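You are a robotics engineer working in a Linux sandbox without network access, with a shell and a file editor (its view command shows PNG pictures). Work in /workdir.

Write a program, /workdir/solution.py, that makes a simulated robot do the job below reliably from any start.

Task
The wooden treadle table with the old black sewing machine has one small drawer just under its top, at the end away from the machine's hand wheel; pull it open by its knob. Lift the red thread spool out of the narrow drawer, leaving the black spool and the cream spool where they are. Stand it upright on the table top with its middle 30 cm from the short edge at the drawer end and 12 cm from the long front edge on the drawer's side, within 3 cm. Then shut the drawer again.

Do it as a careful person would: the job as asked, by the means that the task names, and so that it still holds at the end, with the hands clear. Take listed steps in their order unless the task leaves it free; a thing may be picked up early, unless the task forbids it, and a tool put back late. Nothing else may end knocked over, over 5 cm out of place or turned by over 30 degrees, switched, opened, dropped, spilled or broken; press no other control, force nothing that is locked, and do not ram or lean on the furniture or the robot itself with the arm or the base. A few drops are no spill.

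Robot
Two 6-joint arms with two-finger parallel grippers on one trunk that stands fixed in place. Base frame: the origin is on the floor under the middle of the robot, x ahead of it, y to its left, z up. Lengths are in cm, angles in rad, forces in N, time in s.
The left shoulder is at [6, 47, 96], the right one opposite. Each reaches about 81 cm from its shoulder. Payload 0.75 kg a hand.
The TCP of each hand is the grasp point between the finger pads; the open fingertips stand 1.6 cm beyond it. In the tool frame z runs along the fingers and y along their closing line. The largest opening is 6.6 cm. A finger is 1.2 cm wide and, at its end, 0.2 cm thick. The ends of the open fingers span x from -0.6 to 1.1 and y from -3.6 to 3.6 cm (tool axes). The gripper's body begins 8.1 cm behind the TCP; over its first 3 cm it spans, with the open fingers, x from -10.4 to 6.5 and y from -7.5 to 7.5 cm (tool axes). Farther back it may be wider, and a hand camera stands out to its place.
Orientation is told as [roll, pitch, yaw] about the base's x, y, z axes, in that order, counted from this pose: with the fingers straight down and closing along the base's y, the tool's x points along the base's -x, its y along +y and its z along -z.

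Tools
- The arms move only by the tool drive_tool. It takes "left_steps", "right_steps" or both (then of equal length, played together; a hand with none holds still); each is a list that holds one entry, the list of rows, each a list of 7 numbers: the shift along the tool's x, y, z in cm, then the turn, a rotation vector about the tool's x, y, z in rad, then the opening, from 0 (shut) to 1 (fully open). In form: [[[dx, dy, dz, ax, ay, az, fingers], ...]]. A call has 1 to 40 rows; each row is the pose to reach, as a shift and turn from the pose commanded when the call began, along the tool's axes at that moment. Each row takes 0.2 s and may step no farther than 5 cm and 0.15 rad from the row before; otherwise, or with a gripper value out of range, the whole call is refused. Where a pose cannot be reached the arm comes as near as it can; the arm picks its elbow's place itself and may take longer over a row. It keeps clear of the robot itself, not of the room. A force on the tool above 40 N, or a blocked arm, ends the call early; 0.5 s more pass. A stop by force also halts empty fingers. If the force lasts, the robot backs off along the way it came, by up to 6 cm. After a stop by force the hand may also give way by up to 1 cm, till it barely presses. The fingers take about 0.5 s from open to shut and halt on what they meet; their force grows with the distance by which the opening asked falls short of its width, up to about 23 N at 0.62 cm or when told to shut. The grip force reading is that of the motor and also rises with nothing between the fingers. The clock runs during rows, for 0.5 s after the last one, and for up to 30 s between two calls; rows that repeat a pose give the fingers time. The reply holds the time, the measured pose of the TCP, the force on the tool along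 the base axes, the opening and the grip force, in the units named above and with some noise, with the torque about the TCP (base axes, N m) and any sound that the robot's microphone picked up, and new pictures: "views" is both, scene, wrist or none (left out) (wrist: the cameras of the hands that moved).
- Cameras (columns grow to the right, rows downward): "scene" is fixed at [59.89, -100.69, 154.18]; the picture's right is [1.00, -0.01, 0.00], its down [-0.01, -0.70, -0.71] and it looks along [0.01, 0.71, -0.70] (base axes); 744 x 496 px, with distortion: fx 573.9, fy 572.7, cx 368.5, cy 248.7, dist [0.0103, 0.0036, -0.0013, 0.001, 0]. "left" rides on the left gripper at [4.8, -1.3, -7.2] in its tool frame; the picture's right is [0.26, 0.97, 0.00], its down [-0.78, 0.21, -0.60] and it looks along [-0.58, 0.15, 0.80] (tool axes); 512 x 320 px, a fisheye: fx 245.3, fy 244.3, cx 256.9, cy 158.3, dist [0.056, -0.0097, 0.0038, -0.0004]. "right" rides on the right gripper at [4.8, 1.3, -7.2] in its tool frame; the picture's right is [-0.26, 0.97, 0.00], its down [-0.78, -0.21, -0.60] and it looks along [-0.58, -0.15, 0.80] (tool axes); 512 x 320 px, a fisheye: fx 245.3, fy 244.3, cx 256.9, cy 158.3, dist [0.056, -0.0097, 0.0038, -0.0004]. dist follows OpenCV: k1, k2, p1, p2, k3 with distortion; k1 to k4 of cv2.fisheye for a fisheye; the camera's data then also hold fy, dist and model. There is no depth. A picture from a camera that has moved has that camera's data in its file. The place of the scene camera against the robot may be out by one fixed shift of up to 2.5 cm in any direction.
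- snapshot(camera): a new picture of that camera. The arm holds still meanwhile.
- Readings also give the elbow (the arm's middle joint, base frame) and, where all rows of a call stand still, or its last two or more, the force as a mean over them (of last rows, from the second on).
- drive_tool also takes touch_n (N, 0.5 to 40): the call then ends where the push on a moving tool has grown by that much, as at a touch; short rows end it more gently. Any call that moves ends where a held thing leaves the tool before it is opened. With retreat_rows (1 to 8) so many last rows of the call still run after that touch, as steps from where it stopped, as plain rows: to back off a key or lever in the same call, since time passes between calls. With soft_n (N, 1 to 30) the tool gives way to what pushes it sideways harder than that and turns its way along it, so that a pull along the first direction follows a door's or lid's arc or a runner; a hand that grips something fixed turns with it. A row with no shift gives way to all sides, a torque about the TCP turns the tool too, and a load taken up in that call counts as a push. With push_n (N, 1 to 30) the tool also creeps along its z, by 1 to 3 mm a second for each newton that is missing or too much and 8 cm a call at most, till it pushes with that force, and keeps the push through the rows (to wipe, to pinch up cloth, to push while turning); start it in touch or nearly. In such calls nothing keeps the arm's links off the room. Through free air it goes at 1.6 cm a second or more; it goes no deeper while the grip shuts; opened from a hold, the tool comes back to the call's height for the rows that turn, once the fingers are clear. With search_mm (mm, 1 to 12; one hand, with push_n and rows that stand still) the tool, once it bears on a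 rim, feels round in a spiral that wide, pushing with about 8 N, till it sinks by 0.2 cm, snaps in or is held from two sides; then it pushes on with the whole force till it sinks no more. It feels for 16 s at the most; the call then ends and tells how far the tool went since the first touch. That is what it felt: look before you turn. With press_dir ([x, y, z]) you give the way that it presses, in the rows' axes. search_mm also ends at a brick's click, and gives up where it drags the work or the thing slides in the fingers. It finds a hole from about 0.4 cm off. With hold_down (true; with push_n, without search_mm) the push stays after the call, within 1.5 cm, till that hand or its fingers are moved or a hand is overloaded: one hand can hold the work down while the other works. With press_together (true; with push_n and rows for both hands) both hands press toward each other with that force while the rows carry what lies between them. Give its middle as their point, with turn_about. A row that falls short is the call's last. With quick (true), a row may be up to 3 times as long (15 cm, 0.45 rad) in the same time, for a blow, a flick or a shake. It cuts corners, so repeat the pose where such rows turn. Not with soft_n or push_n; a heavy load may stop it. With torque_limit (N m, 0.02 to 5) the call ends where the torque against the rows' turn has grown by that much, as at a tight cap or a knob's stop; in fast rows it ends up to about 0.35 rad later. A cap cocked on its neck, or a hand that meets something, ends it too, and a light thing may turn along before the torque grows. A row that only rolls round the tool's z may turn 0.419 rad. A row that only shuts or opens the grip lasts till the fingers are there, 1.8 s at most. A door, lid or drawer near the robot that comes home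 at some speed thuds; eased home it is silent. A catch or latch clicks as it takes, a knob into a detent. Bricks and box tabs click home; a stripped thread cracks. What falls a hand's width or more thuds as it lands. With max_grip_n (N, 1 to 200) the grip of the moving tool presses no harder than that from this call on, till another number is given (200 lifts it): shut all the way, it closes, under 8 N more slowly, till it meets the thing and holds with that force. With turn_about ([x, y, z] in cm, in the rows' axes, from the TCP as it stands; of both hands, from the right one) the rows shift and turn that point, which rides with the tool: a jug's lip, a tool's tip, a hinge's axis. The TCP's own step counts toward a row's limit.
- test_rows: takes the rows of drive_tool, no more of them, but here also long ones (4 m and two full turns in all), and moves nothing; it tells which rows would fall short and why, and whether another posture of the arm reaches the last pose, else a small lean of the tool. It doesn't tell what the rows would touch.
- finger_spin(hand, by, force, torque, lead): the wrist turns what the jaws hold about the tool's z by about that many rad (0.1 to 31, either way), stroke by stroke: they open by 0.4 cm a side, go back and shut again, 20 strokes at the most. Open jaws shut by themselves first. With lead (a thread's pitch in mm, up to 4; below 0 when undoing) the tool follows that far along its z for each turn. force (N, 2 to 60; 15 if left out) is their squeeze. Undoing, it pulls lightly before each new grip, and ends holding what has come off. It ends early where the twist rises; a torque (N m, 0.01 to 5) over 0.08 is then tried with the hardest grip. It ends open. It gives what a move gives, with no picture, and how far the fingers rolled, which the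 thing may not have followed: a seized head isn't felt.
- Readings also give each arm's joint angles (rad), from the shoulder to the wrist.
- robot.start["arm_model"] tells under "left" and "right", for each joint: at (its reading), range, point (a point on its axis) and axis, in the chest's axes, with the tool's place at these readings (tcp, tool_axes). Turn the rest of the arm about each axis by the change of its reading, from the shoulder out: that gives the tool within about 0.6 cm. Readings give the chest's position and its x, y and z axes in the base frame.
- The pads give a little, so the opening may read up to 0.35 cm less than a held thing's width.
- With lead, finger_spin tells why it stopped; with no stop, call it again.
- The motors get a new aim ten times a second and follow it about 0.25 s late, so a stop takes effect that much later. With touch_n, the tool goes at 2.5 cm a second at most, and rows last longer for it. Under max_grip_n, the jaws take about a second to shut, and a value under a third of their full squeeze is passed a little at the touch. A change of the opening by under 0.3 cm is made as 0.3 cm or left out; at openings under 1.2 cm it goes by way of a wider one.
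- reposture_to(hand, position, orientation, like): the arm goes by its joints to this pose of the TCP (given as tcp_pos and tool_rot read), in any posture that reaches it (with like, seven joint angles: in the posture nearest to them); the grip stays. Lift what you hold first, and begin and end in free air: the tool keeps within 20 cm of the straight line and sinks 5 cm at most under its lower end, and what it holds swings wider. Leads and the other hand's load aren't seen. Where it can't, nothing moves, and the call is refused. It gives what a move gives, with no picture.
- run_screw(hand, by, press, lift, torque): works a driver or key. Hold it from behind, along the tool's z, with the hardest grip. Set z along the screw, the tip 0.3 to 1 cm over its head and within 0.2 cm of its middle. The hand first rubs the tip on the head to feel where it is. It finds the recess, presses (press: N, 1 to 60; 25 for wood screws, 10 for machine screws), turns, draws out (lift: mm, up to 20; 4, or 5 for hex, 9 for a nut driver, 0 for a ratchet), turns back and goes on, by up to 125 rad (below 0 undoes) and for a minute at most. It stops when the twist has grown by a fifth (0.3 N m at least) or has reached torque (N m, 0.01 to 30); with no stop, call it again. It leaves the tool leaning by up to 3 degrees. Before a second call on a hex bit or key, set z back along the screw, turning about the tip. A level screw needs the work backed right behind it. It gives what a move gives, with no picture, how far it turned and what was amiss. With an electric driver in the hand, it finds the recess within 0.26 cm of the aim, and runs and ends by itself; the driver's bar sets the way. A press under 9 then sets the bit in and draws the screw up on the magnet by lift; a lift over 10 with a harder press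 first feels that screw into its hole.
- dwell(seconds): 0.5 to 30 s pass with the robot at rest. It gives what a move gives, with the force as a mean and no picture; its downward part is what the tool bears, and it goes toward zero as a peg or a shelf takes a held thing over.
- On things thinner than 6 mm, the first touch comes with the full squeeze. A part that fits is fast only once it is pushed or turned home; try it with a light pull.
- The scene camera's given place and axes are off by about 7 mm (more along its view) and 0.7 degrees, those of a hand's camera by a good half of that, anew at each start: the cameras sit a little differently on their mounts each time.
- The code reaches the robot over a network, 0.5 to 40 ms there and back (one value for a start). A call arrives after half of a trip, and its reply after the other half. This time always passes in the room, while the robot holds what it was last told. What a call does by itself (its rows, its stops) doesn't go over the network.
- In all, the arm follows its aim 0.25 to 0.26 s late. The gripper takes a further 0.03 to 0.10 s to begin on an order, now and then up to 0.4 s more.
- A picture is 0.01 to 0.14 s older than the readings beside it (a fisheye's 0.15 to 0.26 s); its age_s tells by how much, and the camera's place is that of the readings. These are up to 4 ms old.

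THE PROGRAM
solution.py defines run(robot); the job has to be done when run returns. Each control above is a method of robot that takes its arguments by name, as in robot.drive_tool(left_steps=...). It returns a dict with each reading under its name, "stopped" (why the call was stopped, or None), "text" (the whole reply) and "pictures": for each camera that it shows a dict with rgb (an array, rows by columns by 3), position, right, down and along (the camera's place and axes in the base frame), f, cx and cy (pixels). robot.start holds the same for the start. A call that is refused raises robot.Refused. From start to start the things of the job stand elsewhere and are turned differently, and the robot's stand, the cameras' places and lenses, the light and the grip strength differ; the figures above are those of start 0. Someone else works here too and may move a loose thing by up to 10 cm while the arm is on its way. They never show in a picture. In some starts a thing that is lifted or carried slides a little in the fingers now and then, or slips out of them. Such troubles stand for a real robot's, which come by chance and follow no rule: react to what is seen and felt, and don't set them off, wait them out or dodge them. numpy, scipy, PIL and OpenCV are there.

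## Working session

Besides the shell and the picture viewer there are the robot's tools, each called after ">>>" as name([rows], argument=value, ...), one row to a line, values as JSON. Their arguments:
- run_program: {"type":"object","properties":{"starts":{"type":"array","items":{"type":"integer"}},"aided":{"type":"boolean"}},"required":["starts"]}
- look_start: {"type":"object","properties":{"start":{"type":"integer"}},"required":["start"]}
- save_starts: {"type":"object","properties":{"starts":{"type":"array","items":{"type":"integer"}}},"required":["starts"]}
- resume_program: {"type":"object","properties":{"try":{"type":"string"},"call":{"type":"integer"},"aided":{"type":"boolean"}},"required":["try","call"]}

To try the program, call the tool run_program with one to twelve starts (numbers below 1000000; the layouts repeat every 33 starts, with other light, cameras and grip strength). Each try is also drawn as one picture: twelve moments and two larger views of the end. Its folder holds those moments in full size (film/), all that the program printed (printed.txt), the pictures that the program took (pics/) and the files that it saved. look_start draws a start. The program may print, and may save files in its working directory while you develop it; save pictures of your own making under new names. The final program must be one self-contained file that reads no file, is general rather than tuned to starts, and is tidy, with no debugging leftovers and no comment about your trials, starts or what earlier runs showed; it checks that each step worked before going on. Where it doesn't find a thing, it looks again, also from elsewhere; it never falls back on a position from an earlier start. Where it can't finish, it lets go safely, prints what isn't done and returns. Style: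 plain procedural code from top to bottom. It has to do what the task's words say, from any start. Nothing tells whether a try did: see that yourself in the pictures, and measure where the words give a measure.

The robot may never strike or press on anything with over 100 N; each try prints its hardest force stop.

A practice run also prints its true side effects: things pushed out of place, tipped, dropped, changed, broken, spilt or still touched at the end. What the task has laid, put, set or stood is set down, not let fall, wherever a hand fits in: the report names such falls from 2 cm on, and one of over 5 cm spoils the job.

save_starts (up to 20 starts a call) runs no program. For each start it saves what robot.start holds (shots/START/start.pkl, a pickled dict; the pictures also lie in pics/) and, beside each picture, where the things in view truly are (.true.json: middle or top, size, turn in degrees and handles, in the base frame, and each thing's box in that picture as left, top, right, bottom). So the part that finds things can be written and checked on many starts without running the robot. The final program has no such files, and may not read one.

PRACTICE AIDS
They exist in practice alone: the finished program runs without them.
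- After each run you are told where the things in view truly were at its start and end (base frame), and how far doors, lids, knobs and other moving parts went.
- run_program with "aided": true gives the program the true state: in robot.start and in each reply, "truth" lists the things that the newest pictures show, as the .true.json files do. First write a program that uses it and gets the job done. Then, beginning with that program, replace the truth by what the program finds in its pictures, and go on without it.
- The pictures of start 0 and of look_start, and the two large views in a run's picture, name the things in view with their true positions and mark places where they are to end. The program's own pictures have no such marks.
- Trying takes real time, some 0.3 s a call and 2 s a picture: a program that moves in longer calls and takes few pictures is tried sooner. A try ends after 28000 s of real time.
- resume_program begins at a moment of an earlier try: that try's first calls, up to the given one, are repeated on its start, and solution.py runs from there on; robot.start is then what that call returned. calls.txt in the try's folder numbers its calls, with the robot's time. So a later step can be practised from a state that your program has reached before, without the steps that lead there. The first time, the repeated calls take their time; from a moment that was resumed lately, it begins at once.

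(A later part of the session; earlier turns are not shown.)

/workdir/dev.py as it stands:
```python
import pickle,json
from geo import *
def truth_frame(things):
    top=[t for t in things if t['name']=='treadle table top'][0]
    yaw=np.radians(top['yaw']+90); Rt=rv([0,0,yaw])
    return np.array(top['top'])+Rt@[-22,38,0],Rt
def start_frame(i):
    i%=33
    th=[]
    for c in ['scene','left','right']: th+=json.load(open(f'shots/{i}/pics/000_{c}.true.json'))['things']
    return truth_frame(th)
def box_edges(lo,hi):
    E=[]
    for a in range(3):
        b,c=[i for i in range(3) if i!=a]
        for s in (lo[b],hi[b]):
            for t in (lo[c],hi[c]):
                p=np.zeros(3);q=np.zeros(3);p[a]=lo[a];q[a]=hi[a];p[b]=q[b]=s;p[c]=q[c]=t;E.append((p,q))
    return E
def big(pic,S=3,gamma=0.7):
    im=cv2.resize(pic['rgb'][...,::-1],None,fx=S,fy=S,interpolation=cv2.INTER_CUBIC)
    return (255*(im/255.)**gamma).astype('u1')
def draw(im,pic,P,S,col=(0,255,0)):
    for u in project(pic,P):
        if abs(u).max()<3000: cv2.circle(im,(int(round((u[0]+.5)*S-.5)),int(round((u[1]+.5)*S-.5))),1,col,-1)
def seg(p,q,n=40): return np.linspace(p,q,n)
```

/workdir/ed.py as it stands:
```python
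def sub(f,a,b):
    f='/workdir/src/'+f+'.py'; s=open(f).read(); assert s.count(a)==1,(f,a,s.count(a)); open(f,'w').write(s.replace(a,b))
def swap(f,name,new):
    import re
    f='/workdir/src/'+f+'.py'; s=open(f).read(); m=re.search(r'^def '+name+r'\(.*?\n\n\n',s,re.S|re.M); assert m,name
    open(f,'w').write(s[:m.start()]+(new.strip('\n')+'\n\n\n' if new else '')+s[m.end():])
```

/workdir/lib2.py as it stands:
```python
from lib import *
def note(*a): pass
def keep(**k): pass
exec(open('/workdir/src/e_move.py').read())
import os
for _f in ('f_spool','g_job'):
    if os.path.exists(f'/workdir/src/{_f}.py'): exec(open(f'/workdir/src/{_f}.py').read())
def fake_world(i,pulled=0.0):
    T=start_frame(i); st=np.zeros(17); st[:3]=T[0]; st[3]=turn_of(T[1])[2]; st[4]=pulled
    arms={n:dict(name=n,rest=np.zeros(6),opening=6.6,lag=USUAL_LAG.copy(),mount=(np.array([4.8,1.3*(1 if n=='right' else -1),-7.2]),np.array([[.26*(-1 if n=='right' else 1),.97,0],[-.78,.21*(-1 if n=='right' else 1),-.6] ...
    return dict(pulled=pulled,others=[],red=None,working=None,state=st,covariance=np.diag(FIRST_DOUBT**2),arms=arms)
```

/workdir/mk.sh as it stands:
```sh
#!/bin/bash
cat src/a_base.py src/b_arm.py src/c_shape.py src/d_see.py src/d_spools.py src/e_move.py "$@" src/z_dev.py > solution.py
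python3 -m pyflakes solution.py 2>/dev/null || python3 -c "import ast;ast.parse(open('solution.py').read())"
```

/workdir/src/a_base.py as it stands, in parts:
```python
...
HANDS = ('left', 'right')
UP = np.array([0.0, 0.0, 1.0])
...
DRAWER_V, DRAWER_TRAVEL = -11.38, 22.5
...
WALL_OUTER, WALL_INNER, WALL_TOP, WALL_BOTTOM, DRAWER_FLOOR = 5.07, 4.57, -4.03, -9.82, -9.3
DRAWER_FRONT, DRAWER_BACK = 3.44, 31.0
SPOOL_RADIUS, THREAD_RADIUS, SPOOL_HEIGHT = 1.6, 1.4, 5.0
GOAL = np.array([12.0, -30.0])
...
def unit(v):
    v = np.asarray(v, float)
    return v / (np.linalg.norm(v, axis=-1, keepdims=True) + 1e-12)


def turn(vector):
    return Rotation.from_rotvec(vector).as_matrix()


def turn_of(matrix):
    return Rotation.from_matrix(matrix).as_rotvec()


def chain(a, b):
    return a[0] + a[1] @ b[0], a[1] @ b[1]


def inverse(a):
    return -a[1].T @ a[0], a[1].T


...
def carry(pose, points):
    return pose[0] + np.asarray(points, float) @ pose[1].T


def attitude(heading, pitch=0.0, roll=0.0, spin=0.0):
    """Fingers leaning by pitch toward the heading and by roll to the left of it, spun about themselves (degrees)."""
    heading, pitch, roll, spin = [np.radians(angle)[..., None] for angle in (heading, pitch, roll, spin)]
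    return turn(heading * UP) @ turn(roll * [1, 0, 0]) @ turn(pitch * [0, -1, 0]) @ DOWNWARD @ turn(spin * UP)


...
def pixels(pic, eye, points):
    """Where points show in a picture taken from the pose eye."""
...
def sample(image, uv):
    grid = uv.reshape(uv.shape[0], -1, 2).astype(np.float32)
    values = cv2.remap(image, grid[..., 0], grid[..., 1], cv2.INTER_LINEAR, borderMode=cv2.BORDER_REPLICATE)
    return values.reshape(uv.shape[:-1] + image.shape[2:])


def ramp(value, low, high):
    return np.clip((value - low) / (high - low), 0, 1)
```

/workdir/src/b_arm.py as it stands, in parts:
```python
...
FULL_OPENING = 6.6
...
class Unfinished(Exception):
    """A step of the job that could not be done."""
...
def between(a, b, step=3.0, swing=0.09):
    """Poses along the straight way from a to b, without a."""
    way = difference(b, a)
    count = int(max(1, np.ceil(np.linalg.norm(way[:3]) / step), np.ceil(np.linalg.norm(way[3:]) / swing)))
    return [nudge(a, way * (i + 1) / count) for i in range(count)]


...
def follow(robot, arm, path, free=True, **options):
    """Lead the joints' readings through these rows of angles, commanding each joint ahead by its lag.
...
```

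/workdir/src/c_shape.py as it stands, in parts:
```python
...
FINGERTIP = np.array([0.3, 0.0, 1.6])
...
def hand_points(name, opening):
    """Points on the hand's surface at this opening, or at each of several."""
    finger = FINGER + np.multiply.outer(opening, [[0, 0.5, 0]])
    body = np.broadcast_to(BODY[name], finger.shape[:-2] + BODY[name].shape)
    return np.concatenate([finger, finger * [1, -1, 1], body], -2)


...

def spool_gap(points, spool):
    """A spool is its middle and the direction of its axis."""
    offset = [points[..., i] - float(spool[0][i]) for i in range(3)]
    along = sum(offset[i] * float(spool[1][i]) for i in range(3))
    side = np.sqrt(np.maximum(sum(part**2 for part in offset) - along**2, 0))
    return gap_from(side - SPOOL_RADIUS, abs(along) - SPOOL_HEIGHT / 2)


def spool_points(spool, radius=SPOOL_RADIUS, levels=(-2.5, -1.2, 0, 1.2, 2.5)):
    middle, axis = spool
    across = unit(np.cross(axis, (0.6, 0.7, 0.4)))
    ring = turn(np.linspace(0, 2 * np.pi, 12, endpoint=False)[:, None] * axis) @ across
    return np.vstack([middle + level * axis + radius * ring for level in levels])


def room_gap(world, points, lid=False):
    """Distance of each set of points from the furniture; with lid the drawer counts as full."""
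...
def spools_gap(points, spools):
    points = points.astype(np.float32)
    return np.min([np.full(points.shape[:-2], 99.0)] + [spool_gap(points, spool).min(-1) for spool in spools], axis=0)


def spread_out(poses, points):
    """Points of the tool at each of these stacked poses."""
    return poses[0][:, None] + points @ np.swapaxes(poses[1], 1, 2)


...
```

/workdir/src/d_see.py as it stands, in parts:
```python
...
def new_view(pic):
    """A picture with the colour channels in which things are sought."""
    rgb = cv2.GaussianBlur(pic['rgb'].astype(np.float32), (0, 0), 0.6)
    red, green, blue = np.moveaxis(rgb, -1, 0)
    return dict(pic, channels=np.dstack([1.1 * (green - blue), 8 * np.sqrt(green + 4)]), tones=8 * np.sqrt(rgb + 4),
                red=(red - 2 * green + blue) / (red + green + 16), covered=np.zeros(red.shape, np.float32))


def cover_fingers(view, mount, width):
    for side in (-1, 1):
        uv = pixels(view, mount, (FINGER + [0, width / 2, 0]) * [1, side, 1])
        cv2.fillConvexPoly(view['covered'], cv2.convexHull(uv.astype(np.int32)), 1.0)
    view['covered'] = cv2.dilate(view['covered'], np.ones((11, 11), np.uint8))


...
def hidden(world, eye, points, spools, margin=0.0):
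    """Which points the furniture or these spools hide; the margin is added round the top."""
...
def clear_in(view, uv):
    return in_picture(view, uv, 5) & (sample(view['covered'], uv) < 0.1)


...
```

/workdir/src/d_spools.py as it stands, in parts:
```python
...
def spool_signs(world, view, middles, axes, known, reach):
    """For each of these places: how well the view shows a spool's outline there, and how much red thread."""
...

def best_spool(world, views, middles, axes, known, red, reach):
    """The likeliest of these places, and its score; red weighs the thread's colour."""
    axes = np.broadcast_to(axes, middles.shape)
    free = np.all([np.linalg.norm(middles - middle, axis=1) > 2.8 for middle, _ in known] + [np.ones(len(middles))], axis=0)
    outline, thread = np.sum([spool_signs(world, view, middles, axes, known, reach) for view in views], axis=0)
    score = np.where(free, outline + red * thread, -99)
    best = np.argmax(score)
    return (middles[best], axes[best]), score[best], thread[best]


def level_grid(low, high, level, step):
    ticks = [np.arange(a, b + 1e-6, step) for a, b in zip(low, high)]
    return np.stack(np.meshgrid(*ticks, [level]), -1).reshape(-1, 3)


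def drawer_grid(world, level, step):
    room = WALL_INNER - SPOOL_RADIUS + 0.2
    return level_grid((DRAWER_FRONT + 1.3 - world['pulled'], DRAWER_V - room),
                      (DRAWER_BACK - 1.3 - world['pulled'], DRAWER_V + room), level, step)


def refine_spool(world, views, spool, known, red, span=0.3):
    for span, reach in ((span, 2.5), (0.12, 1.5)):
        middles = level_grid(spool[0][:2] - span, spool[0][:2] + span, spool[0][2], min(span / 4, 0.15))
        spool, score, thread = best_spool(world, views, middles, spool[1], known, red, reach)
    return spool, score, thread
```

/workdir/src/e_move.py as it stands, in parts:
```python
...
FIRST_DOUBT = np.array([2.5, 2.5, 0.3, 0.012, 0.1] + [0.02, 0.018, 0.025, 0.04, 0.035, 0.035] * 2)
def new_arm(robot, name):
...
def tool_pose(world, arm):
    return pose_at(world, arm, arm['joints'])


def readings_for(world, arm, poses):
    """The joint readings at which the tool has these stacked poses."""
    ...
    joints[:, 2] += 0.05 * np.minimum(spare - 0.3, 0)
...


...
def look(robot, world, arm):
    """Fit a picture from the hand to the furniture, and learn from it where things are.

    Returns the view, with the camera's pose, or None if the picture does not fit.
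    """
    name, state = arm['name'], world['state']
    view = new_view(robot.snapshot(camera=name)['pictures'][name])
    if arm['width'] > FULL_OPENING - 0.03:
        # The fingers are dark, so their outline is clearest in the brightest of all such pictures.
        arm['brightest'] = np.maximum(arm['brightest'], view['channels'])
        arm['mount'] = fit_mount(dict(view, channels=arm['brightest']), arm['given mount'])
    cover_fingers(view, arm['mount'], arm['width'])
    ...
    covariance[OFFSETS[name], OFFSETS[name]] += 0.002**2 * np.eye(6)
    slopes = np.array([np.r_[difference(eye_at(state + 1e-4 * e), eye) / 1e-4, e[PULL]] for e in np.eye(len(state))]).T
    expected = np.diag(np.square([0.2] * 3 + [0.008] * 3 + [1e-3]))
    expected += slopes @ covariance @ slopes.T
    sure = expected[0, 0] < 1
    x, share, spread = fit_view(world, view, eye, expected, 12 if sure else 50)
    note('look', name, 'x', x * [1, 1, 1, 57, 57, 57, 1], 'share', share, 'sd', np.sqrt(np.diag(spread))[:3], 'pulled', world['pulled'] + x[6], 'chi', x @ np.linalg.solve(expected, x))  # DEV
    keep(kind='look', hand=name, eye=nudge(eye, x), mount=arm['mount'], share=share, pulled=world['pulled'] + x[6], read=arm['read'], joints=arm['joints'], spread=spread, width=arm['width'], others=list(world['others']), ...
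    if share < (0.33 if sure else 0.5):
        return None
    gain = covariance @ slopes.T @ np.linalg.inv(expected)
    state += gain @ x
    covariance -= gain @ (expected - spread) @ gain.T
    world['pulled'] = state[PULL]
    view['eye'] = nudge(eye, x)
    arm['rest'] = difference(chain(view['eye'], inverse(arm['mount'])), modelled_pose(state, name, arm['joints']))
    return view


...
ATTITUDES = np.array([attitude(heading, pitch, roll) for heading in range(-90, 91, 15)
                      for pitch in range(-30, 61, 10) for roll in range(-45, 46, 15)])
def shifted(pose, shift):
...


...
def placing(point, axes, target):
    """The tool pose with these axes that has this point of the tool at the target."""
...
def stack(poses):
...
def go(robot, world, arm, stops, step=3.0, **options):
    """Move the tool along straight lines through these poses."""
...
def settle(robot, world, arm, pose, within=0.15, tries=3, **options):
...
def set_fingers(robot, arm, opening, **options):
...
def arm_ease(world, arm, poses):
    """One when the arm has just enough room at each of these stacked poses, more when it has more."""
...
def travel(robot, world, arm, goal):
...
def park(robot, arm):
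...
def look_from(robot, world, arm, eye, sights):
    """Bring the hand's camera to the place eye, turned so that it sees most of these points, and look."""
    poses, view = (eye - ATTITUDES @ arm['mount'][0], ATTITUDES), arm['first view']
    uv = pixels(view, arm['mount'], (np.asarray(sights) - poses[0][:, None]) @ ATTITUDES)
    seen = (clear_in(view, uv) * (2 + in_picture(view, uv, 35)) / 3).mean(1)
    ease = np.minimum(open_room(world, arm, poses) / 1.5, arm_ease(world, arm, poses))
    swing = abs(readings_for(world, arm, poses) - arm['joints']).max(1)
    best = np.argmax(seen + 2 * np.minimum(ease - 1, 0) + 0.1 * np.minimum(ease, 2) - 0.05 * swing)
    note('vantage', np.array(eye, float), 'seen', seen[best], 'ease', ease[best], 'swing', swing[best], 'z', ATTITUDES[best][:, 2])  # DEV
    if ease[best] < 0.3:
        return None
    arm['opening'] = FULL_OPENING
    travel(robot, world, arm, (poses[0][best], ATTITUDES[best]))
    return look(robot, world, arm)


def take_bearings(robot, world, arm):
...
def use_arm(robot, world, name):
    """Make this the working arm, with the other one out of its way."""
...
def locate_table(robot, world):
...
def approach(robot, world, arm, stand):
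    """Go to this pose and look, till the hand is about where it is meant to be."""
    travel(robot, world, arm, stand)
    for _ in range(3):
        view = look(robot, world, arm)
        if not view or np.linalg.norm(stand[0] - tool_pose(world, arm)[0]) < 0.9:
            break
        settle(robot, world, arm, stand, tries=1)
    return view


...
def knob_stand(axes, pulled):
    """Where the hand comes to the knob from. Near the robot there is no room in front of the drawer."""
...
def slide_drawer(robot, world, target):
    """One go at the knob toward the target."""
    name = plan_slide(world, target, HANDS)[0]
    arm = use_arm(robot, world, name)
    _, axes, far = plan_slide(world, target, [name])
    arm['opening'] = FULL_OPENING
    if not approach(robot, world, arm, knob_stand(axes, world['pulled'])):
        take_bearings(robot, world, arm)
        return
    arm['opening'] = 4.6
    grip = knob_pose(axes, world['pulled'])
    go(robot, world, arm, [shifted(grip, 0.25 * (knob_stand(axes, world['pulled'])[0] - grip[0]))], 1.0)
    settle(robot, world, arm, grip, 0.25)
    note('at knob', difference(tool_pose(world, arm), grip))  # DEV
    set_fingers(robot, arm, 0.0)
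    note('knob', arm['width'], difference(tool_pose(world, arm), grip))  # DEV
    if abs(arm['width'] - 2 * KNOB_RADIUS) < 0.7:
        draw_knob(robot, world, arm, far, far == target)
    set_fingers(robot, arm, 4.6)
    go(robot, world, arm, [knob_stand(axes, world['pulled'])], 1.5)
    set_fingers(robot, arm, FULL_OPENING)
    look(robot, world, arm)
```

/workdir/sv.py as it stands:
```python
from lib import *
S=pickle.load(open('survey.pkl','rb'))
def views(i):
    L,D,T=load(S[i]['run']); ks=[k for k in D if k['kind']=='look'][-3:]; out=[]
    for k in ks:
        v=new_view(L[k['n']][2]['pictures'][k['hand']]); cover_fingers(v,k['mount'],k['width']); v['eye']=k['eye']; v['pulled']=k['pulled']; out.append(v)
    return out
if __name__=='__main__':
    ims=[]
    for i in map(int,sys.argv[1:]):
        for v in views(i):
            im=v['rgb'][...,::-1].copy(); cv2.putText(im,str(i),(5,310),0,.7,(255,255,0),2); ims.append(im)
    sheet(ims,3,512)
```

```bash
cd /workdir && cat >> src/d_spools.py <<'E'


def find_standing(world, views):
    """The spools that stand in the drawer, each with its score and how red it is."""
    found, grid = [], drawer_grid(world, DRAWER_FLOOR + SPOOL_HEIGHT / 2, 0.25)
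    for _ in range(3):
        known = [spool for spool, _, _ in found]
        spool, score, _ = best_spool(world, views, grid, UP, known, 3.5)
        if score > 6:
            found.append(refine_spool(world, views, spool, known))
    note('standing', *[np.r_[s[0][:2], a, b] for s, a, b in found])  # DEV
    return found


def find_red_on(world, views, grid, known):
    """The red spool, standing or lying where the views are reddest over this grid on a surface."""
    points, redness = grid[None] + SPOOL_RADIUS * UP, 0.0
    for view in views:
        uv = pixels(view, view['eye'], points)
        patches = cv2.blur(ramp(view['red'], 0.18, 0.33), (13, 13))
        redness += sample(patches, uv) * clear_in(view, uv) * ~hidden(world, view['eye'][0], points, known)
    place, fits = grid[np.argmax(redness)], []
    for axis in (UP, *level_way(np.arange(0.0, 180, 12))):
        middles = level_grid(place[:2] - 3.3, place[:2] + 3.3, place[2] + half_height(axis), 0.3)
        fits.append(best_spool(world, views, middles, axis, known, 3.5))
    return refine_spool(world, views, max(fits, key=lambda fit: fit[1])[0], known)


def is_red(fit):
    return fit[1] > 15 and fit[2] > 4


E
python3 - <<'E'
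from ed import *
swap('d_spools','best_spool','''
def best_spool(world, views, middles, axes, known, reach):
    """The likeliest of these places, its score, and the part of that which red thread gives."""
    axes = np.broadcast_to(axes, middles.shape)
    outline, thread = np.sum([spool_signs(world, view, middles, axes, known, reach) for view in views], axis=0)
    score = outline + 0.7 * thread
    for middle, _ in known:
        score[np.linalg.norm(middles - middle, axis=1) < 2.8] = -99
    best = np.argmax(score)
    return (middles[best], axes[best]), score[best], thread[best]
''')
swap('d_spools','refine_spool','''
def refine_spool(world, views, spool, known, span=0.3):
    for span, step, reach in ((span, 0.1, 3.0), (0.12, 0.03, 1.5)):
        middles = level_grid(spool[0][:2] - span, spool[0][:2] + span, spool[0][2], step)
        axes = [spool[1]] if upright(spool[1]) else turn(np.linspace(-step, step, 5)[:, None] * UP) @ spool[1]
        fit = max((best_spool(world, views, middles, axis, known, reach) for axis in axes), key=lambda fit: fit[1])
        spool = fit[0]
    return fit
''')
sub('c_shape','def spool_gap(points, spool):','''def level_way(heading):
    return attitude(heading) @ [-1.0, 0, 0]


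def upright(axis):
    return abs(axis[2]) > 0.7


def half_height(axis):
    return SPOOL_HEIGHT / 2 if upright(axis) else SPOOL_RADIUS


def spool_gap(points, spool):''')
# look always returns a view
sub('e_move',"Returns the view, with the camera's pose, or None if the picture does not fit.","Returns the view, with the camera's pose and whether the picture fitted.")
sub('e_move',"""    if share < (0.33 if sure else 0.5):
        return None
""","""    view['fits'], view['eye'] = share > (0.33 if sure else 0.5), chain(tool_pose(world, arm), arm['mount'])
    if not view['fits']:
        return view
""")
sub('e_move',"""    travel(robot, world, arm, (poses[0][best], ATTITUDES[best]))
    return look(robot, world, arm)
""","""    travel(robot, world, arm, (poses[0][best], ATTITUDES[best]))
    view = look(robot, world, arm)
    return view if view['fits'] else None
""")
sub('e_move',"if not view or np.linalg","if not view['fits'] or np.linalg")
sub('e_move',"if not approach(robot, world, arm, knob_stand(axes, world['pulled'])):","if not approach(robot, world, arm, knob_stand(axes, world['pulled']))['fits']:")
E
cat > src/f_spool.py <<'E'
# ---------------------------------------------------------------- looking for the red spool

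def gather_views(robot, world, arm, vantages):
    return [view for view in (look_from(robot, world, arm, *vantage) for vantage in vantages) if view]


def survey_drawer(robot, world, arm, aside):
    """Look into the drawer from three sides and note the spools in it. Returns the red one, or None."""
    def stretch(first, last):
        return [(u, DRAWER_V + v, w) for u in np.linspace(first, last, 5) for v in (-3, 0, 3) for w in (-8.5, -4.3)]

    front, top_edge = DRAWER_FRONT + 1 - world['pulled'], [(0, -5, 0), (0, -18, 0)]
    views = gather_views(robot, world, arm, [((-9, DRAWER_V - 3 * aside, 13), stretch(front, -3) + top_edge),
                                             ((-18, DRAWER_V + 3 * aside, 12), stretch(front + 2, 1) + top_edge),
                                             ((-13, DRAWER_V + 1.5 * (aside - 1), 3.5), stretch(-7, 7))])
    if not views:
        return None
    found = sorted(find_standing(world, views), key=lambda fit: fit[2])
    world['others'] = [fit[0] for fit in sorted(found, key=lambda fit: -fit[1]) if not is_red(fit)][:2]
    fits = found[-1:] + [find_red_on(world, views, drawer_grid(world, DRAWER_FLOOR, 0.5), world['others'])]
    red = max(fits, key=lambda fit: fit[1] * is_red(fit))
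    note('red in drawer', *[np.r_[s[0], s[1], a, b] for s, a, b in fits])  # DEV
    return red[0] if is_red(red) else None


def survey_top(robot, world, arm, aside):
    """Look over the table's top from two sides. Returns the red spool, or None."""
    sights = [(0, 0, 0), (0, -15, 0), (0, -30, 0), (12, 0, 0), (6, -18, 2), (12, -12, 2), (12, -24, 2), (*GOAL, 2), (14, -36, 2)]
    views = gather_views(robot, world, arm, [((-7, -18 - 4 * aside, 17), sights), ((-7 + 3 * aside, -9, 19), sights)])
    if not views:
        return None
    red = find_red_on(world, views, level_grid((1.5, -50), (22, -1.5), 0.0, 0.5), [])
    note('red on top', np.r_[red[0][0], red[0][1], red[1:]])  # DEV
    return red[0] if is_red(red) else None


def find_red(robot, world):
    """Find the red spool, first where it was last, then elsewhere and from other sides."""
    surveys = [survey_top, survey_drawer] if on_top(world['red']) else [survey_drawer, survey_top]
    for aside in (1, -1):
        for survey in surveys:
            red = survey(robot, world, world['arms'][world['working']], aside)
            if red:
                world['red'] = red
                return
    raise Unfinished('the red spool was not found')


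def on_top(spool):
    return spool is not None and spool[0][2] > 0


def still_there(world, view):
    """Whether the view has the spools where they were; it refines their places."""
    fit = refine_spool(world, [view], world['red'], world['others'], 0.7)
    note('red again', np.r_[fit[0][0], fit[0][0][:2] - world['red'][0][:2], fit[1:]])  # DEV
    if fit[1] < 9:
        return False
    world['red'] = fit[0]
    return True


# ---------------------------------------------------------------- taking and carrying the spool

CARRY_HEIGHT = 3.6
HEADINGS = np.arange(-150.0, 151, 10)


def search(merit, bounds, rounds=12):
    """The best row of figures within these bounds, by a random search that narrows down, and its merit."""
    rng, (low, high) = np.random.default_rng(0), np.array(bounds, float).T
    rows = rng.uniform(low, high, (400, len(low)))
    merits = merit(rows)
    for i in range(rounds):
        best = np.argsort(-merits)[:max(3, 24 - 3 * i)]
        change = rng.normal(size=(90, len(low))) * (high - low) * 0.18 * 0.8**i * rng.uniform(0.2, 1, (90, 1))
        fresh = np.clip(rows[rng.choice(best, 90)] + change, low, high)
        rows, merits = np.vstack([rows[best], fresh]), np.r_[merits[best], merit(fresh)]
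    return rows[np.argmax(merits)], merits.max()


def ease_at(world, arm, spot, pitch):
    """How easily the arm holds a standing spool at this spot of the top, with its fingers leaning by pitch."""
    return arm_ease(world, arm, placing(FINGERTIP, attitude(HEADINGS, pitch), [*spot, CARRY_HEIGHT])).max()


def pinch_poses(spool, rows):
    """Poses that pinch the spool, and the shifts by which the hand gets clear of the top's edge from there."""
    heading, pitch, inset, along, aside, _, back, rise = rows.T
    grip = np.c_[0.3 - 0.08 * inset, aside, 1.6 - inset]
    poses = placing(grip, attitude(heading, pitch), spool[0] + along[:, None] * spool[1])
    return poses, rise[:, None] * UP - back[:, None] * level_way(heading)


def pinch_room(world, arm, spool, rows):
    """The least room that the hand and the spool have on the way in and out, and the arm's ease."""
    poses, out = pinch_poses(spool, rows)
    hand = spread_out(poses, hand_points(arm['name'], rows[:, 5]))
    slim, whole = spool_points(spool, SPOOL_RADIUS - 1.0, (-1.5, 0, 2.0)), spool_points(spool)
    gaps = [spools_gap(hand, [spool]), spools_gap(hand + 0.5 * out[:, None], [spool])]
    for share, lift in ((0, 0), (0.3, 0), (0.65, 0), (1, 0), (1, 1.2), (1, 2.8), (1, 5)):
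        shift = (share * out + lift * UP)[:, None]
        gaps += [room_gap(world, hand + shift), 0.8 * spools_gap(hand + shift, world['others'])]
        if share:
            gaps += [room_gap(world, slim + shift), 1.5 * spools_gap(whole + shift, world['others'])]
    lifted = poses[0] + out * [1, 1, 0] + (CARRY_HEIGHT - spool[0][2]) * UP, poses[1]
    return np.min(gaps, axis=0), np.minimum(arm_ease(world, arm, poses), arm_ease(world, arm, lifted))


def plan_pinch(world, arm, spool):
    """The best pinch for this arm: its merit, its room and its row of figures."""
    pitches = np.arange(0, 61, 10)
    to_goal = np.clip([ease_at(world, arm, GOAL, pitch) for pitch in pitches], -0.5, 1.3)

    def merit(rows):
        room, ease = pinch_room(world, arm, spool, rows)
        firm = 0.15 * np.minimum(rows[:, 2], 1.0) - 0.06 * np.maximum(abs(rows[:, 3]), 0.3) - 0.01 * rows[:, 6]
        onward = 0.12 * np.interp(rows[:, 1], pitches, to_goal) * upright(spool[1])
        return np.minimum(room, 0.8) + 0.4 * np.minimum(ease - 1, 0) + firm + onward

    if upright(spool[1]):
        choices = [[(-110, 0), (-15, 60)], [(0, 110), (-15, 60)]]
    else:
        heading = np.degrees(np.arctan2(spool[1][1], spool[1][0]))
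        choices = [[(heading + half, heading + half), lean] for half in (0, 180) for lean in ((-50, -25), (42, 50))]
    rest = [(0.4, 1.8), (-1.2, 1.6), (-0.3, 0.3), (3.7, 5.4), (0, 7), (1, 6)]
    row, value = max((search(merit, choice + rest) for choice in choices), key=lambda plan: plan[1])
    room, ease = pinch_room(world, arm, spool, row[None])
    note('pinch plan', arm['name'], value, room[0], ease[0], row)  # DEV
    return value + 0.03 * (arm['name'] == world['working']), min(room[0], ease[0] - 0.2), row


def holding(arm):
    return abs(arm['width'] - 2 * THREAD_RADIUS) < 0.7


def feel_toward(robot, world, arm, goal, step):
    """Go straight to the pose in steps, and stop where the hand falls behind. Returns the way that is left."""
    for pose in between(tool_pose(world, arm), goal, step):
        stopped = go(robot, world, arm, [pose], 0.35, free=False)
        behind = np.linalg.norm(pose[0] - tool_pose(world, arm)[0])
        note('  feel', pose[0], tool_pose(world, arm)[0] - pose[0], arm['force'], (stopped or '')[:40])  # DEV
        if stopped or behind > 0.4:
            break
    return np.linalg.norm(goal[0] - tool_pose(world, arm)[0])


def pinch(robot, world, arm, row):
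    """Take the red spool and lift it. Returns its middle and axis in the tool's frame, or None."""
    def pose_out(share, lift=0.0):
        (positions, axes), out = pinch_poses(world['red'], row[None])
        return positions[0] + share * out[0] + lift * UP, axes[0]

    clear = [share for share in np.arange(0.2, 1.01, 0.1)
             if spools_gap(carry(pose_out(share), hand_points(arm['name'], 3.0)), [world['red']]) > 0.7]
    near = pose_out(clear[0]) if clear else pose_out(1, 2.0)
    arm['opening'] = FULL_OPENING
    if not still_there(world, approach(robot, world, arm, pose_out(1, 4.5))):
        return None
    set_fingers(robot, arm, row[5])
    go(robot, world, arm, [pose_out(1), near] if clear else [near], 1.0)
    settle(robot, world, arm, near)
    grip = None
    if still_there(world, look(robot, world, arm)):
        grip = pose_out(0)
        near = pose_out(clear[0]) if clear else pose_out(1, 2.0)
        settle(robot, world, arm, near, 0.1)
        if not clear:
            feel_toward(robot, world, arm, pose_out(1), 0.6)
        if feel_toward(robot, world, arm, grip, 0.6) < 0.5:
            settle(robot, world, arm, grip, tries=1, free=False)
            dev_truth(robot, world, arm, 'at grip')  # DEV
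            set_fingers(robot, arm, 0.0)
    note('pinched', arm['width'])  # DEV
    back = inverse(tool_pose(world, arm))
    held = carry(back, world['red'][0]) * [1, 0, 1], back[1] @ world['red'][1]
    if not holding(arm):
        set_fingers(robot, arm, row[5])
    lift = max(CARRY_HEIGHT - (pose_out(1)[0] - pose_out(0)[0] + world['red'][0])[2], 0)
    go(robot, world, arm, [pose_out(1), pose_out(1, lift)], 0.8)
    return held if holding(arm) else None


def spool_in_hand(robot, world, arm, held):
    """Look how the spool sits in the fingers: it may have slid or swung about their closing line."""
    view = new_view(robot.snapshot(camera=arm['name'])['pictures'][arm['name']])
    cover_fingers(view, arm['mount'], arm['width'])
    pose = tool_pose(world, arm)
    view['eye'] = chain(pose, arm['mount'])

    def placed(rows):
        return held[0] + rows[:, :3] * [1, 0, 1], turn(rows[:, 1:2] * [0, 1, 0]) @ held[1]

    def merit(rows):
        middles, axes = placed(rows)
        signs = [spool_signs(world, view, carry(pose, middles), axes @ pose[1].T, [], reach) for reach in (3, 8)]
        return np.sum(signs, axis=(0, 1)) / 2 - np.linalg.norm(rows, axis=1)

    row, score = search(merit, [(-2, 2), (-0.8, 0.8), (-2, 2)], 16)
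    note('in hand', held[0], held[1], row, score, merit(np.zeros((1, 3))))  # DEV
    keep(kind='held', hand=arm['name'], eye=view['eye'], mount=arm['mount'], width=arm['width'], pose=pose, held=held, row=row)  # DEV
    return tuple(part[0] for part in placed(row[None])) if score > 12 else held


def carrying_poses(pose, held, spot, axes, count):
    """Poses that take the held spool low over the drawer and the top to the spot, where the tool has these axes."""
    middle = carry(pose, held[0])
    corners = np.array([middle, [max(middle[0], 3), middle[1], CARRY_HEIGHT], [*spot, CARRY_HEIGHT]])
    gone = np.r_[0, np.cumsum(np.linalg.norm(np.diff(corners, axis=0), axis=1) + 1e-3)]
    shares = np.linspace(0, 1, count + 1)[1:]
    points = np.stack([np.interp(shares * gone[-1], gone, part) for part in corners.T], -1)
    turns = shares[:, None] * turn_of(axes @ pose[1].T)[..., None, :]
    return placing(held[0], turn(turns.reshape(-1, 3)) @ pose[1], np.broadcast_to(points, turns.shape).reshape(-1, 3))


def plan_stand(world, arm, held, spots):
    """The spot and the tool's axes for standing the held spool: the goal, or else a spot to take it again from."""
    pose, best = tool_pose(world, arm), (-np.inf,)
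    axis, points = pose[1] @ held[1], hand_points(arm['name'], 4.5)[::3]
    ends = [np.sign(axis[2])] if upright(axis) else [1, -1]
    righted = [turn(unit(np.cross(end * axis, UP)) * np.arccos(end * axis[2])) @ pose[1] for end in ends]
    choices = np.concatenate([turn(np.radians(HEADINGS)[:, None] * UP) @ axes for axes in righted])
    swing = np.linalg.norm(turn_of(choices @ pose[1].T), axis=1)
    for spot in spots:
        poses = carrying_poses(pose, held, spot, choices, 8)
        ease = np.minimum(arm_ease(world, arm, poses), room_gap(world, spread_out(poses, points)) / 1.5)
        ease = ease.reshape(len(choices), 8).min(1)
        miss = np.linalg.norm(spot - GOAL)
        onward = max(ease_at(world, other, spot, 45) for other in world['arms'].values())
        merit = 3 * np.minimum(ease - 0.7, 0) + 0.2 * np.minimum(ease, 2) - 0.1 * swing
        merit += (miss == 0) - 0.02 * miss + min(onward - 1.5, 0)
        if merit.max() > best[0]:
            best = merit.max(), spot, choices[np.argmax(merit)], ease[np.argmax(merit)]
    note('stand plan', best[1], best[2][:, 2], 'ease', best[3])  # DEV
    return best[1:3]


def stand_spool(robot, world, arm, held):
    """Carry the held spool over the top, stand it there and let go."""
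    spots = [np.array([u, v]) for u in (5.0, 8.0, GOAL[0]) for v in np.linspace(-10, GOAL[1], 6)]
    for _ in range(2):
        held = spool_in_hand(robot, world, arm, held)
        spot, axes = plan_stand(world, arm, held, spots)
        pose, spots = tool_pose(world, arm), [spot]
        count = 1 + int(np.linalg.norm(carry(pose, held[0])[:2] - spot) / 1.2 + np.linalg.norm(turn_of(axes @ pose[1].T)) / 0.1)
        stopped = follow(robot, arm, readings_for(world, arm, carrying_poses(pose, held, spot, axes, count)))
        pose = tool_pose(world, arm)
        world['red'] = carry(pose, held[0]) * [1, 1, 0] + SPOOL_HEIGHT / 2 * UP, UP
        note('carried', world['red'][0], arm['width'], stopped)  # DEV
        dev_truth(robot, world, arm, 'carried')  # DEV
        if not holding(arm):
            return
        if world['red'][0][0] < 2:
            raise Unfinished('the spool could not be brought over the top')
    down = placing(held[0], axes, world['red'][0] - 0.35 * UP)
    feel_toward(robot, world, arm, down, 0.35)
    dev_truth(robot, world, arm, 'set')  # DEV
    for opening in (3.8, FULL_OPENING):
        set_fingers(robot, arm, opening)
    go(robot, world, arm, [shifted(down, 4 * UP - 3 * down[1][:, 2])], 1.0)


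E
cat > src/g_job.py <<'E'
# ---------------------------------------------------------------- the job

def move_drawer(robot, world, target):
    for _ in range(6):
        if abs(world['pulled'] - target) < 0.4:
            return
        slide_drawer(robot, world, target)
    raise Unfinished('the drawer did not go all the way')


def bring_spool(robot, world):
    for _ in range(6):
        find_red(robot, world)
        middle, axis = red = world['red']
        if on_top(red) and upright(axis) and np.linalg.norm(middle[:2] - GOAL) < 2:
            return
        plans = {name: plan_pinch(world, arm, red) for name, arm in world['arms'].items()}
        name = max(plans, key=lambda name: plans[name][0])
        _, room, row = plans[name]
        if room < 0.2:
            raise Unfinished('no room')
        arm = use_arm(robot, world, name)
        held = pinch(robot, world, arm, row)
        if held:
            stand_spool(robot, world, arm, held)
    raise Unfinished('the red spool did not get to its place')


def run(robot):
    world = {'pulled': 0.0, 'others': [], 'red': None, 'working': None,
             'state': np.zeros(len(FIRST_DOUBT)), 'covariance': np.diag(FIRST_DOUBT**2),
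             'arms': {name: new_arm(robot, name) for name in HANDS}}
    try:
        locate_table(robot, world)
        move_drawer(robot, world, DRAWER_TRAVEL)
        bring_spool(robot, world)
        world['others'] = []
        move_drawer(robot, world, 0.0)
    except Unfinished as reason:
        print('Not done:', reason)
    park(robot, world['arms'][world['working']])
E
cat >> src/z_dev.py <<'E'
def dev_truth(robot, world, arm, label):
    if not robot.start.get('truth'): return
    top = [t for t in robot.start['truth'] if t['name'] == 'treadle table top']
    if not top: return
    Rt = turn(np.radians(top[0]['yaw'] + 90) * UP); o = np.array(top[0]['top']) + Rt @ [-21.75, 37.96, 0]
    r = robot.snapshot(camera=arm['name'])
    note('TRUE', label, *[np.r_[(np.array(t['centre']) - o) @ Rt, t['tilt']] for t in r['truth'] if 'spool' in t['name']], 'tip', carry(tool_pose(world, arm), FINGERTIP))
E
./mk.sh src/f_spool.py src/g_job.py
cat > r7.py <<'E'
from lib2 import *
from sv import views,S
for i in (21,16,12):
    w=fake_world(i,22.5); V=views(i); t=time.time()
    f=find_standing(w,V); print(i,[(np.round(a[0],1).tolist(),round(b),round(c)) for a,b,c in f],time.time()-t)
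    o=[a[0] for a in f if not is_red(a)]; r=find_red_on(w,V,drawer_grid(w,DRAWER_FLOOR,.5),o); print(r,time.time()-t)
for i in (21,6,13,20):
    w=fake_world(i,22.5); w['others']=[(p-[.28,0,0],UP) for p in S[i]['spools'][1:]]; red=(S[i]['spools'][0]-[.28,0,0],UP)
    for n in HANDS:
        t=time.time(); v,room,row=plan_pinch(w,w['arms'][n],red); print(i,n,round(v,2),round(room,2),row,time.time()-t)
        if room>0:
            (P,R),out=pinch_poses(red,row[None]); pose=(P[0],R[0]); b=inverse(pose); held=carry(b,red[0]),b[1]@UP
            a=w['arms'][n]; a['joints']=readings_for(w,a,(P+out*[1,1,0]+10.4*UP,R))[0]
            print('  ',plan_stand(w,a,held,[np.array([u, v]) for u in (5.0, 8.0, GOAL[0]) for v in np.linspace(-10, GOAL[1], 6)])[0],time.time()-t)
E
python3 r7.py
```

```text
Traceback (most recent call last):
  File "/workdir/r7.py", line 5, in <module>
    f=find_standing(w,V); print(i,[(np.round(a[0],1).tolist(),round(b),round(c)) for a,b,c in f],time.time()-t)
  File "<string>", line 95, in find_standing
NameError: name 'note' is not defined. Did you mean: 'None'?
```

```bash
cd /workdir && sed -i '1i def note(*a): pass' lib.py && python3 r7.py
```

```text
21 [([-17.2, -11.6, -6.8], 51, 10), ([-9.5, -13.1, -6.8], 45, 0), ([2.8, -13.1, -6.8], 20, -5)] 1.800337553024292
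((array([-17.16, -11.56,  -6.8 ]), array([0., 0., 1.])), np.float32(51.139355), np.float32(9.851526)) 3.7420666217803955
16 [([-13.1, -8.5, -6.8], 46, -1), ([-1.1, -8.5, -6.8], 51, -4), ([4.8, -8.9, -6.8], 25, 18)] 1.8012135028839111
((array([ 4.77, -8.91, -6.8 ]), array([0., 0., 1.])), np.float32(25.032478), np.float32(17.50163)) 3.8898677825927734
12 [([-7.0, -14.0, -6.8], 55, -2), ([5.7, -8.5, -6.8], 33, 27), ([5.3, -14.0, -6.8], 7, -4)] 1.8326234817504883
((array([ 5.84, -8.54, -6.8 ]), array([0., 0., 1.])), np.float32(32.720295), np.float32(27.304314)) 3.7915773391723633
21 left 0.71 0.71 [ 0.19 -0.37  1.    1.6  -0.    4.63  0.    2.57] 0.9406282901763916
   [  5. -10.] 1.099902629852295
21 right -0.82 -3.35 [-0.06  8.74  0.73  1.6  -0.    4.66  0.    3.66] 0.927527904510498
6 left -0.3 -0.37 [-90.06  -1.53   1.33   0.22  -0.2    4.21   0.07   2.79] 0.9361743927001953
6 right -0.13 -0.42 [67.76 45.02  1.41 -0.17 -0.22  4.83  0.05  5.75] 0.925560712814331
13 left 0.25 0.33 [ 74.46 -15.     0.49   1.6    0.02   3.89   0.     1.91] 0.9367127418518066
   [  5. -10.] 1.1135344505310059
13 right 0.27 0.35 [94.61  6.78  0.54  1.5   0.16  4.22  0.38  2.81] 0.9381852149963379
   [  5. -30.] 1.1061956882476807
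20 left -2.52 -4.52 [-45.06  54.19   0.93   1.6   -0.11   3.91   1.57   5.34] 0.8902723789215088
20 right 0.88 0.74 [ 30.96 -12.49   0.59   1.6   -0.2    5.05   0.58   5.44] 0.8772456645965576
   [ 12. -30.] 1.0343866348266602
```

>>> run_program(starts=[10,21,26], aided=true)

```text
start 10: the program ran to its end; ended at 223 s after 129 calls; force stops 0; side effects: none; picture: runs/020_start10/film.png
truly, at the start (base frame, cm): treadle table drawer middle [59.1, 5.9, 68.4], slid to 0.0 (shut 0.0, open 22.5); treadle table top top [75.5, -16.5, 76.0], turned -70.0 degrees
truly, at the end (base frame, cm): treadle table drawer middle [38.8, -1.6, 68.4], slid to 21.65 (shut 0.0, open 22.5); thread spool middle [60.5, -13.7, 78.5], turned -47.0 degrees; treadle table top top [75.5, -16.5, 76.0], turned -70.0 degrees
truly, parts that move: treadle table drawer slides from 0 (shut) to 225 (open) mm: 0 at the start, 0 to 216.5 on the way, 216.5 at the end; old sewing machine hand wheel turns from 0 (shut) to 360 (open) degrees: -0 at the start, -0 to -0 on the way, -0 at the end
Not done: the red spool did not get to its place

start 21: the program ran to its end; ended at 340 s after 224 calls; force stops 0; side effects: old spool tipped; picture: runs/020_start21/film.png
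truly, at the start (base frame, cm): treadle table drawer middle [67.2, 4.7, 68.4], slid to 0.0 (shut 0.0, open 22.5); treadle table top top [62.9, -22.6, 76.0], turned -115.0 degrees
truly, at the end (base frame, cm): treadle table drawer middle [67.2, 4.7, 68.4], slid to -0.0 (shut 0.0, open 22.5); thread spool middle [57.5, -11.2, 78.5], turned -38.0 degrees; treadle table top top [62.9, -22.6, 76.0], turned -115.0 degrees; old sewing machine hand wheel middle [64.0, -47.6, 89.2], turned to -0.0 degrees (shut 0.0, open 360.0)
truly, parts that move: treadle table drawer slides from 0 (shut) to 225 (open) mm: 0 at the start, 0 to 225 on the way, -0 at the end; old sewing machine hand wheel turns from 0 (shut) to 360 (open) degrees: -0 at the start, -0 to -0 on the way, -0 at the end

start 26: the program ran to its end; ended at 250 s after 141 calls; force stops 0; side effects: none; picture: runs/020_start26/film.png
truly, at the start (base frame, cm): treadle table drawer middle [60.1, -2.3, 68.4], slid to 0.0 (shut 0.0, open 22.5); treadle table top top [55.9, -29.7, 76.0], turned -115.0 degrees
truly, at the end (base frame, cm): treadle table drawer middle [60.1, -2.3, 68.4], slid to 0.0 (shut 0.0, open 22.5); thread spool middle [50.1, -18.5, 78.5], turned 55.0 degrees; treadle table top top [55.9, -29.7, 76.0], turned -115.0 degrees; old sewing machine hand wheel middle [56.9, -54.6, 89.2], turned to -0.0 degrees (shut 0.0, open 360.0)
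truly, parts that move: treadle table drawer slides from 0 (shut) to 225 (open) mm: 0 at the start, 0 to 225 on the way, 0 at the end; old sewing machine hand wheel turns from 0 (shut) to 360 (open) degrees: -0 at the start, -0 to -0 on the way, -0 at the end
```

```bash
cd /workdir && cat > nt.sh <<'E'
#!/bin/bash
# usage: nt.sh run [pattern]
grep -E "${2:-standing|red |pinch|stand plan|in hand|carried|TRUE|STOP|SHORT|Trace|Error|slide plan|coax}" runs/$1/notes.txt | cut -c1-${3:-190}
E
chmod +x nt.sh; ./nt.sh 020_start10 | head -30; echo; ./nt.sh 020_start21
```

```text
[2] slide plan right 10.0 (45, 9, 1.07)
[7] slide plan right 7.53 (45, 0, 1.32)
[24] slide plan right 20.81 (25, 54, 1.33)
[24] slide plan right 20.81 (25, 54, 1.33)
[39] slide plan right 22.5 (20, 63, 1.44)
[39] slide plan right 22.5 (20, 63, 1.44)
[60] standing [-4.58, -11.08, 104.12, 39.76] [-11.05, -12.29, 47.68, -0.0] [1.08, -12.3, 26.01, -3.15]
[60] red in drawer [-4.58, -11.08, -6.8, 0.0, 0.0, 1.0, 104.12, 39.76] [-4.59, -11.08, -6.8, 0.0, 0.0, 1.0, 104.01, 39.43]
[60] pinch plan left 0.54 0.66 1.87 [-42.01, 16.48, 0.52, 1.59, 0.02, 4.56, 4.03, 5.52]
[60] pinch plan right 0.82 0.8 2.79 [44.6, 22.98, 0.63, 1.59, -0.09, 4.96, 0.95, 1.18]
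[64] red again [-4.42, -11.04, -6.8, 0.16, 0.04, 37.73, 15.74]
[67] red again [-4.52, -11.0, -6.8, -0.1, 0.04, 37.9, 16.29]
[76] TRUE at grip [-4.53, -11.05, -6.8, 0.0] [1.1, -12.25, -6.8, 0.0] [-10.92, -12.23, -6.8, 0.0] tip [-4.21, -10.99, -5.75]
[77] pinched 3.04
[79] in hand [1.03, 0.0, 2.47] [-0.4, -0.0, -0.92] [-0.06, -0.04, 0.03] 39.74 [36.93]
[79] stand plan [8.0, -30.0] [0.26, 0.25, -0.93] ease 2.09
[80] carried [7.85, -30.38, 2.5] 3.04 None
[81] TRUE carried [7.9, -30.69, 3.8, 2.0] [-10.92, -12.23, -6.8, 0.0] tip [8.06, -30.17, 4.89]
[82] in hand [0.96, 0.0, 2.5] [-0.36, -0.0, -0.93] [0.11, 0.01, -0.19] 39.24 [38.03]
[82] stand plan [8.0, -30.0] [0.27, 0.26, -0.93] ease 2.14
[83] carried [8.27, -29.96, 2.5] 3.04 None
[84] TRUE carried [8.42, -30.13, 3.8, 1.0] [-10.92, -12.23, -6.8, 0.0] tip [8.58, -29.63, 5.01]
[91] TRUE set [8.52, -30.16, 2.5, 0.0] tip [8.79, -29.73, 3.55]
[98] red on top [8.8, -30.37, 2.5, 0.0, 0.0, 1.0, 74.81, 32.13]
[98] pinch plan left -0.22 0.99 -1.73 [-65.23, 49.93, 1.23, 0.3, -0.02, 5.12, 0.0, 4.64]
[98] pinch plan right 1.09 0.96 2.21 [-34.98, 47.89, 1.62, 0.02, -0.06, 5.25, 0.0, 6.0]
[100] red again [8.87, -30.38, 2.5, 0.07, -0.01, 3.29, 0.15]
[104] red on top [8.83, -30.4, 2.5, 0.0, 0.0, 1.0, 75.09, 32.39]
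[104] pinch plan left -0.23 0.86 -1.58 [-69.62, 51.73, 0.99, 1.49, 0.02, 4.89, 0.0, 5.92]
[104] pinch plan right 1.09 0.96 2.17 [-34.98, 47.89, 1.62, 0.02, -0.06, 5.25, 0.0, 6.0]

[2] slide plan left 17.5 (45, 9, 1.07)
[7] slide plan left 17.51 (45, 9, 1.1)
[25] slide plan left 22.5 (20, 18, 2.11)
[25] slide plan left 22.5 (20, 18, 2.11)
[49] standing [-17.2, -11.58, 52.64, 11.93] [-9.41, -13.08, 45.38, -0.45] [2.81, -13.14, 19.25, -3.9]
[49] red in drawer [-17.2, -11.58, -6.8, 0.0, 0.0, 1.0, 52.64, 11.93] [-17.19, -11.59, -6.8, 0.0, 0.0, 1.0, 52.98, 11.92]
[49] pinch plan left 0.74 0.8 4.45 [0.0, -0.3, 0.62, 1.6, -0.01, 4.81, 0.0, 2.03]
[49] pinch plan right -0.88 0.78 -3.24 [0.0, 7.41, 0.54, 1.6, 0.0, 4.77, 0.28, 5.9]
[51] red again [-17.18, -11.62, -6.8, 0.01, -0.03, 17.57, 2.16]
[54] red again [-17.21, -11.62, -6.8, -0.03, -0.0, 19.42, 3.94]
[66] TRUE at grip [-17.03, -11.58, -6.8, 0.0] [-9.34, -13.18, -6.8, 0.0] [2.65, -13.1, -6.8, 0.0] tip [-17.35, -11.57, -5.86]
[67] pinched 3.03
[69] in hand [0.2, -0.0, 2.54] [0.0, 0.0, -1.0] [0.1, 0.02, -0.03] 29.29 [27.6]
[69] stand plan [5.0, -10.0] [0.01, 0.0, -1.0] ease -1.26
[70] carried [4.38, -9.71, 2.5] 2.98 None
[71] TRUE carried [4.22, -9.83, 8.0, 13.0] [-9.34, -13.18, -6.8, 0.0] tip [4.19, -9.68, 8.9]
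[72] in hand [0.29, 0.0, 2.5] [-0.01, 0.0, -1.0] [0.02, -0.02, -0.1] 26.15 [25.07]
[72] stand plan [5.0, -10.0] [0.0, -0.0, -1.0] ease -1.19
[73] carried [4.28, -9.5, 2.5] 2.98 None
[74] TRUE carried [4.4, -9.75, 7.8, 11.0] tip [4.13, -9.47, 8.64]
[76] TRUE set [4.23, -9.39, 7.2, 11.0] tip [3.95, -9.24, 7.97]
[83] red on top [9.86, -10.4, 1.6, -0.98, 0.17, 0.0, 56.64, 32.46]
[83] pinch plan left 0.87 0.8 1.22 [350.01, 44.15, 0.58, -0.1, -0.08, 5.14, 0.0, 2.08]
[83] pinch plan right -1.28 0.8 -4.4 [170.01, -40.67, 0.67, 0.02, -0.3, 5.4, 0.0, 5.77]
[87] red again [10.04, -10.38, 1.6, 0.18, 0.02, 17.11, 12.35]
[92] red again [10.01, -10.45, 1.6, -0.03, -0.07, 25.23, 16.35]
[104] TRUE at grip [9.8, -10.43, 1.6, 90.0] tip [10.54, -10.35, 1.09]
[105] pinched 3.05
[107] in hand [0.4, -0.0, 0.94] [0.72, 0.01, -0.7] [0.0, -0.04, -0.18] 23.05 [11.7]
[107] stand plan [5.0, -26.0] [0.47, -0.58, -0.67] ease 1.01
[109] carried [4.97, -25.96, 2.5] 3.03 None
[110] TRUE carried [5.03, -26.01, 3.4, 177.0] [-9.34, -13.18, -6.8, 0.0] tip [5.31, -26.39, 2.55]
[111] in hand [0.4, -0.0, 0.76] [0.74, 0.01, -0.67] [0.03, 0.01, -0.04] 28.1 [26.98]
[111] stand plan [5.0, -26.0] [0.47, -0.57, -0.67] ease 1.45
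[112] carried [4.97, -25.9, 2.5] 3.03 None
[113] TRUE carried [5.03, -26.01, 3.7, 178.0] [-9.34, -13.18, -6.8, 0.0] tip [5.33, -26.33, 2.8]
[118] TRUE set [4.99, -25.91, 2.6, 178.0] [-9.34, -13.18, -6.8, 0.0] tip [5.33, -26.18, 1.64]
[125] red on top [5.14, -26.07, 2.5, 0.0, 0.0, 1.0, 75.25, 29.83]
[125] pinch plan left 0.87 0.91 1.13 [-45.09, 40.62, 1.13, -0.13, -0.01, 5.01, 0.0, 4.74]
[125] pinch plan right 1.09 1.01 2.39 [82.15, 35.23, 1.46, 0.11, -0.09, 5.36, 0.0, 5.74]
[137] red again [5.07, -26.1, 2.5, -0.07, -0.03, 13.81, 0.3]
[141] red again [5.13, -26.09, 2.5, 0.06, 0.01, 27.84, 11.45]
[145] pinched 5.4
[149] red on top [5.14, -26.17, 2.5, 0.0, 0.0, 1.0, 40.42, 15.59]
[149] pinch plan left 0.87 1.08 1.75 [-25.12, 39.72, 1.08, -0.19, 0.01, 5.35, 0.0, 3.69]
[149] pinch plan right 1.09 1.01 2.36 [82.15, 35.23, 1.46, 0.11, -0.09, 5.36, 0.0, 5.74]
[151] red again [5.14, -26.0, 2.5, -0.0, 0.17, 11.2, 0.3]
[155] red again [5.04, -26.12, 2.5, -0.1, -0.12, 27.43, 10.76]
[168] TRUE at grip [5.03, -26.01, 2.5, 180.0] [2.65, -13.1, -6.8, 0.0] [-9.34, -13.18, -6.8, 0.0] tip [5.03, -25.32, 1.46]
[169] pinched 3.03
[171] in hand [0.4, -0.0, 0.28] [-0.58, 0.0, -0.81] [-0.04, 0.03, 0.15] 26.98 [19.57]
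[171] stand plan [12.0, -30.0] [0.08, 0.6, -0.8] ease 1.59
[172] carried [11.76, -30.03, 2.5] 3.03 None
[173] TRUE carried [11.63, -29.99, 3.6, 179.0] [2.65, -13.1, -6.8, 0.0] [-9.34, -13.18, -6.8, 0.0] tip [11.86, -29.29, 2.53]
[174] in hand [0.35, 0.0, 0.43] [-0.6, 0.0, -0.8] [0.03, -0.02, -0.04] 25.78 [25.54]
[174] stand plan [12.0, -30.0] [0.08, 0.58, -0.81] ease 1.52
[175] carried [12.06, -30.03, 2.5] 3.03 None
[176] TRUE carried [11.95, -29.95, 3.7, 180.0] [2.65, -13.1, -6.8, 0.0] [-9.34, -13.18, -6.8, 0.0] tip [12.18, -29.26, 2.66]
[182] TRUE set [12.04, -29.91, 2.5, 180.0] [2.65, -13.1, -6.8, 0.0] [-9.34, -13.18, -6.8, 0.0] tip [12.31, -29.19, 1.45]
[187] red on top [12.13, -29.97, 2.5, 0.0, 0.0, 1.0, 29.88, 16.4]
[187] slide plan left 2.5 (25, 18, 1.79)
[192] slide plan left 2.51 (25, 18, 1.79)
[206] slide plan left 0.0 (50, 9, 1.37)
[206] slide plan left 0.0 (50, 9, 1.37)
```

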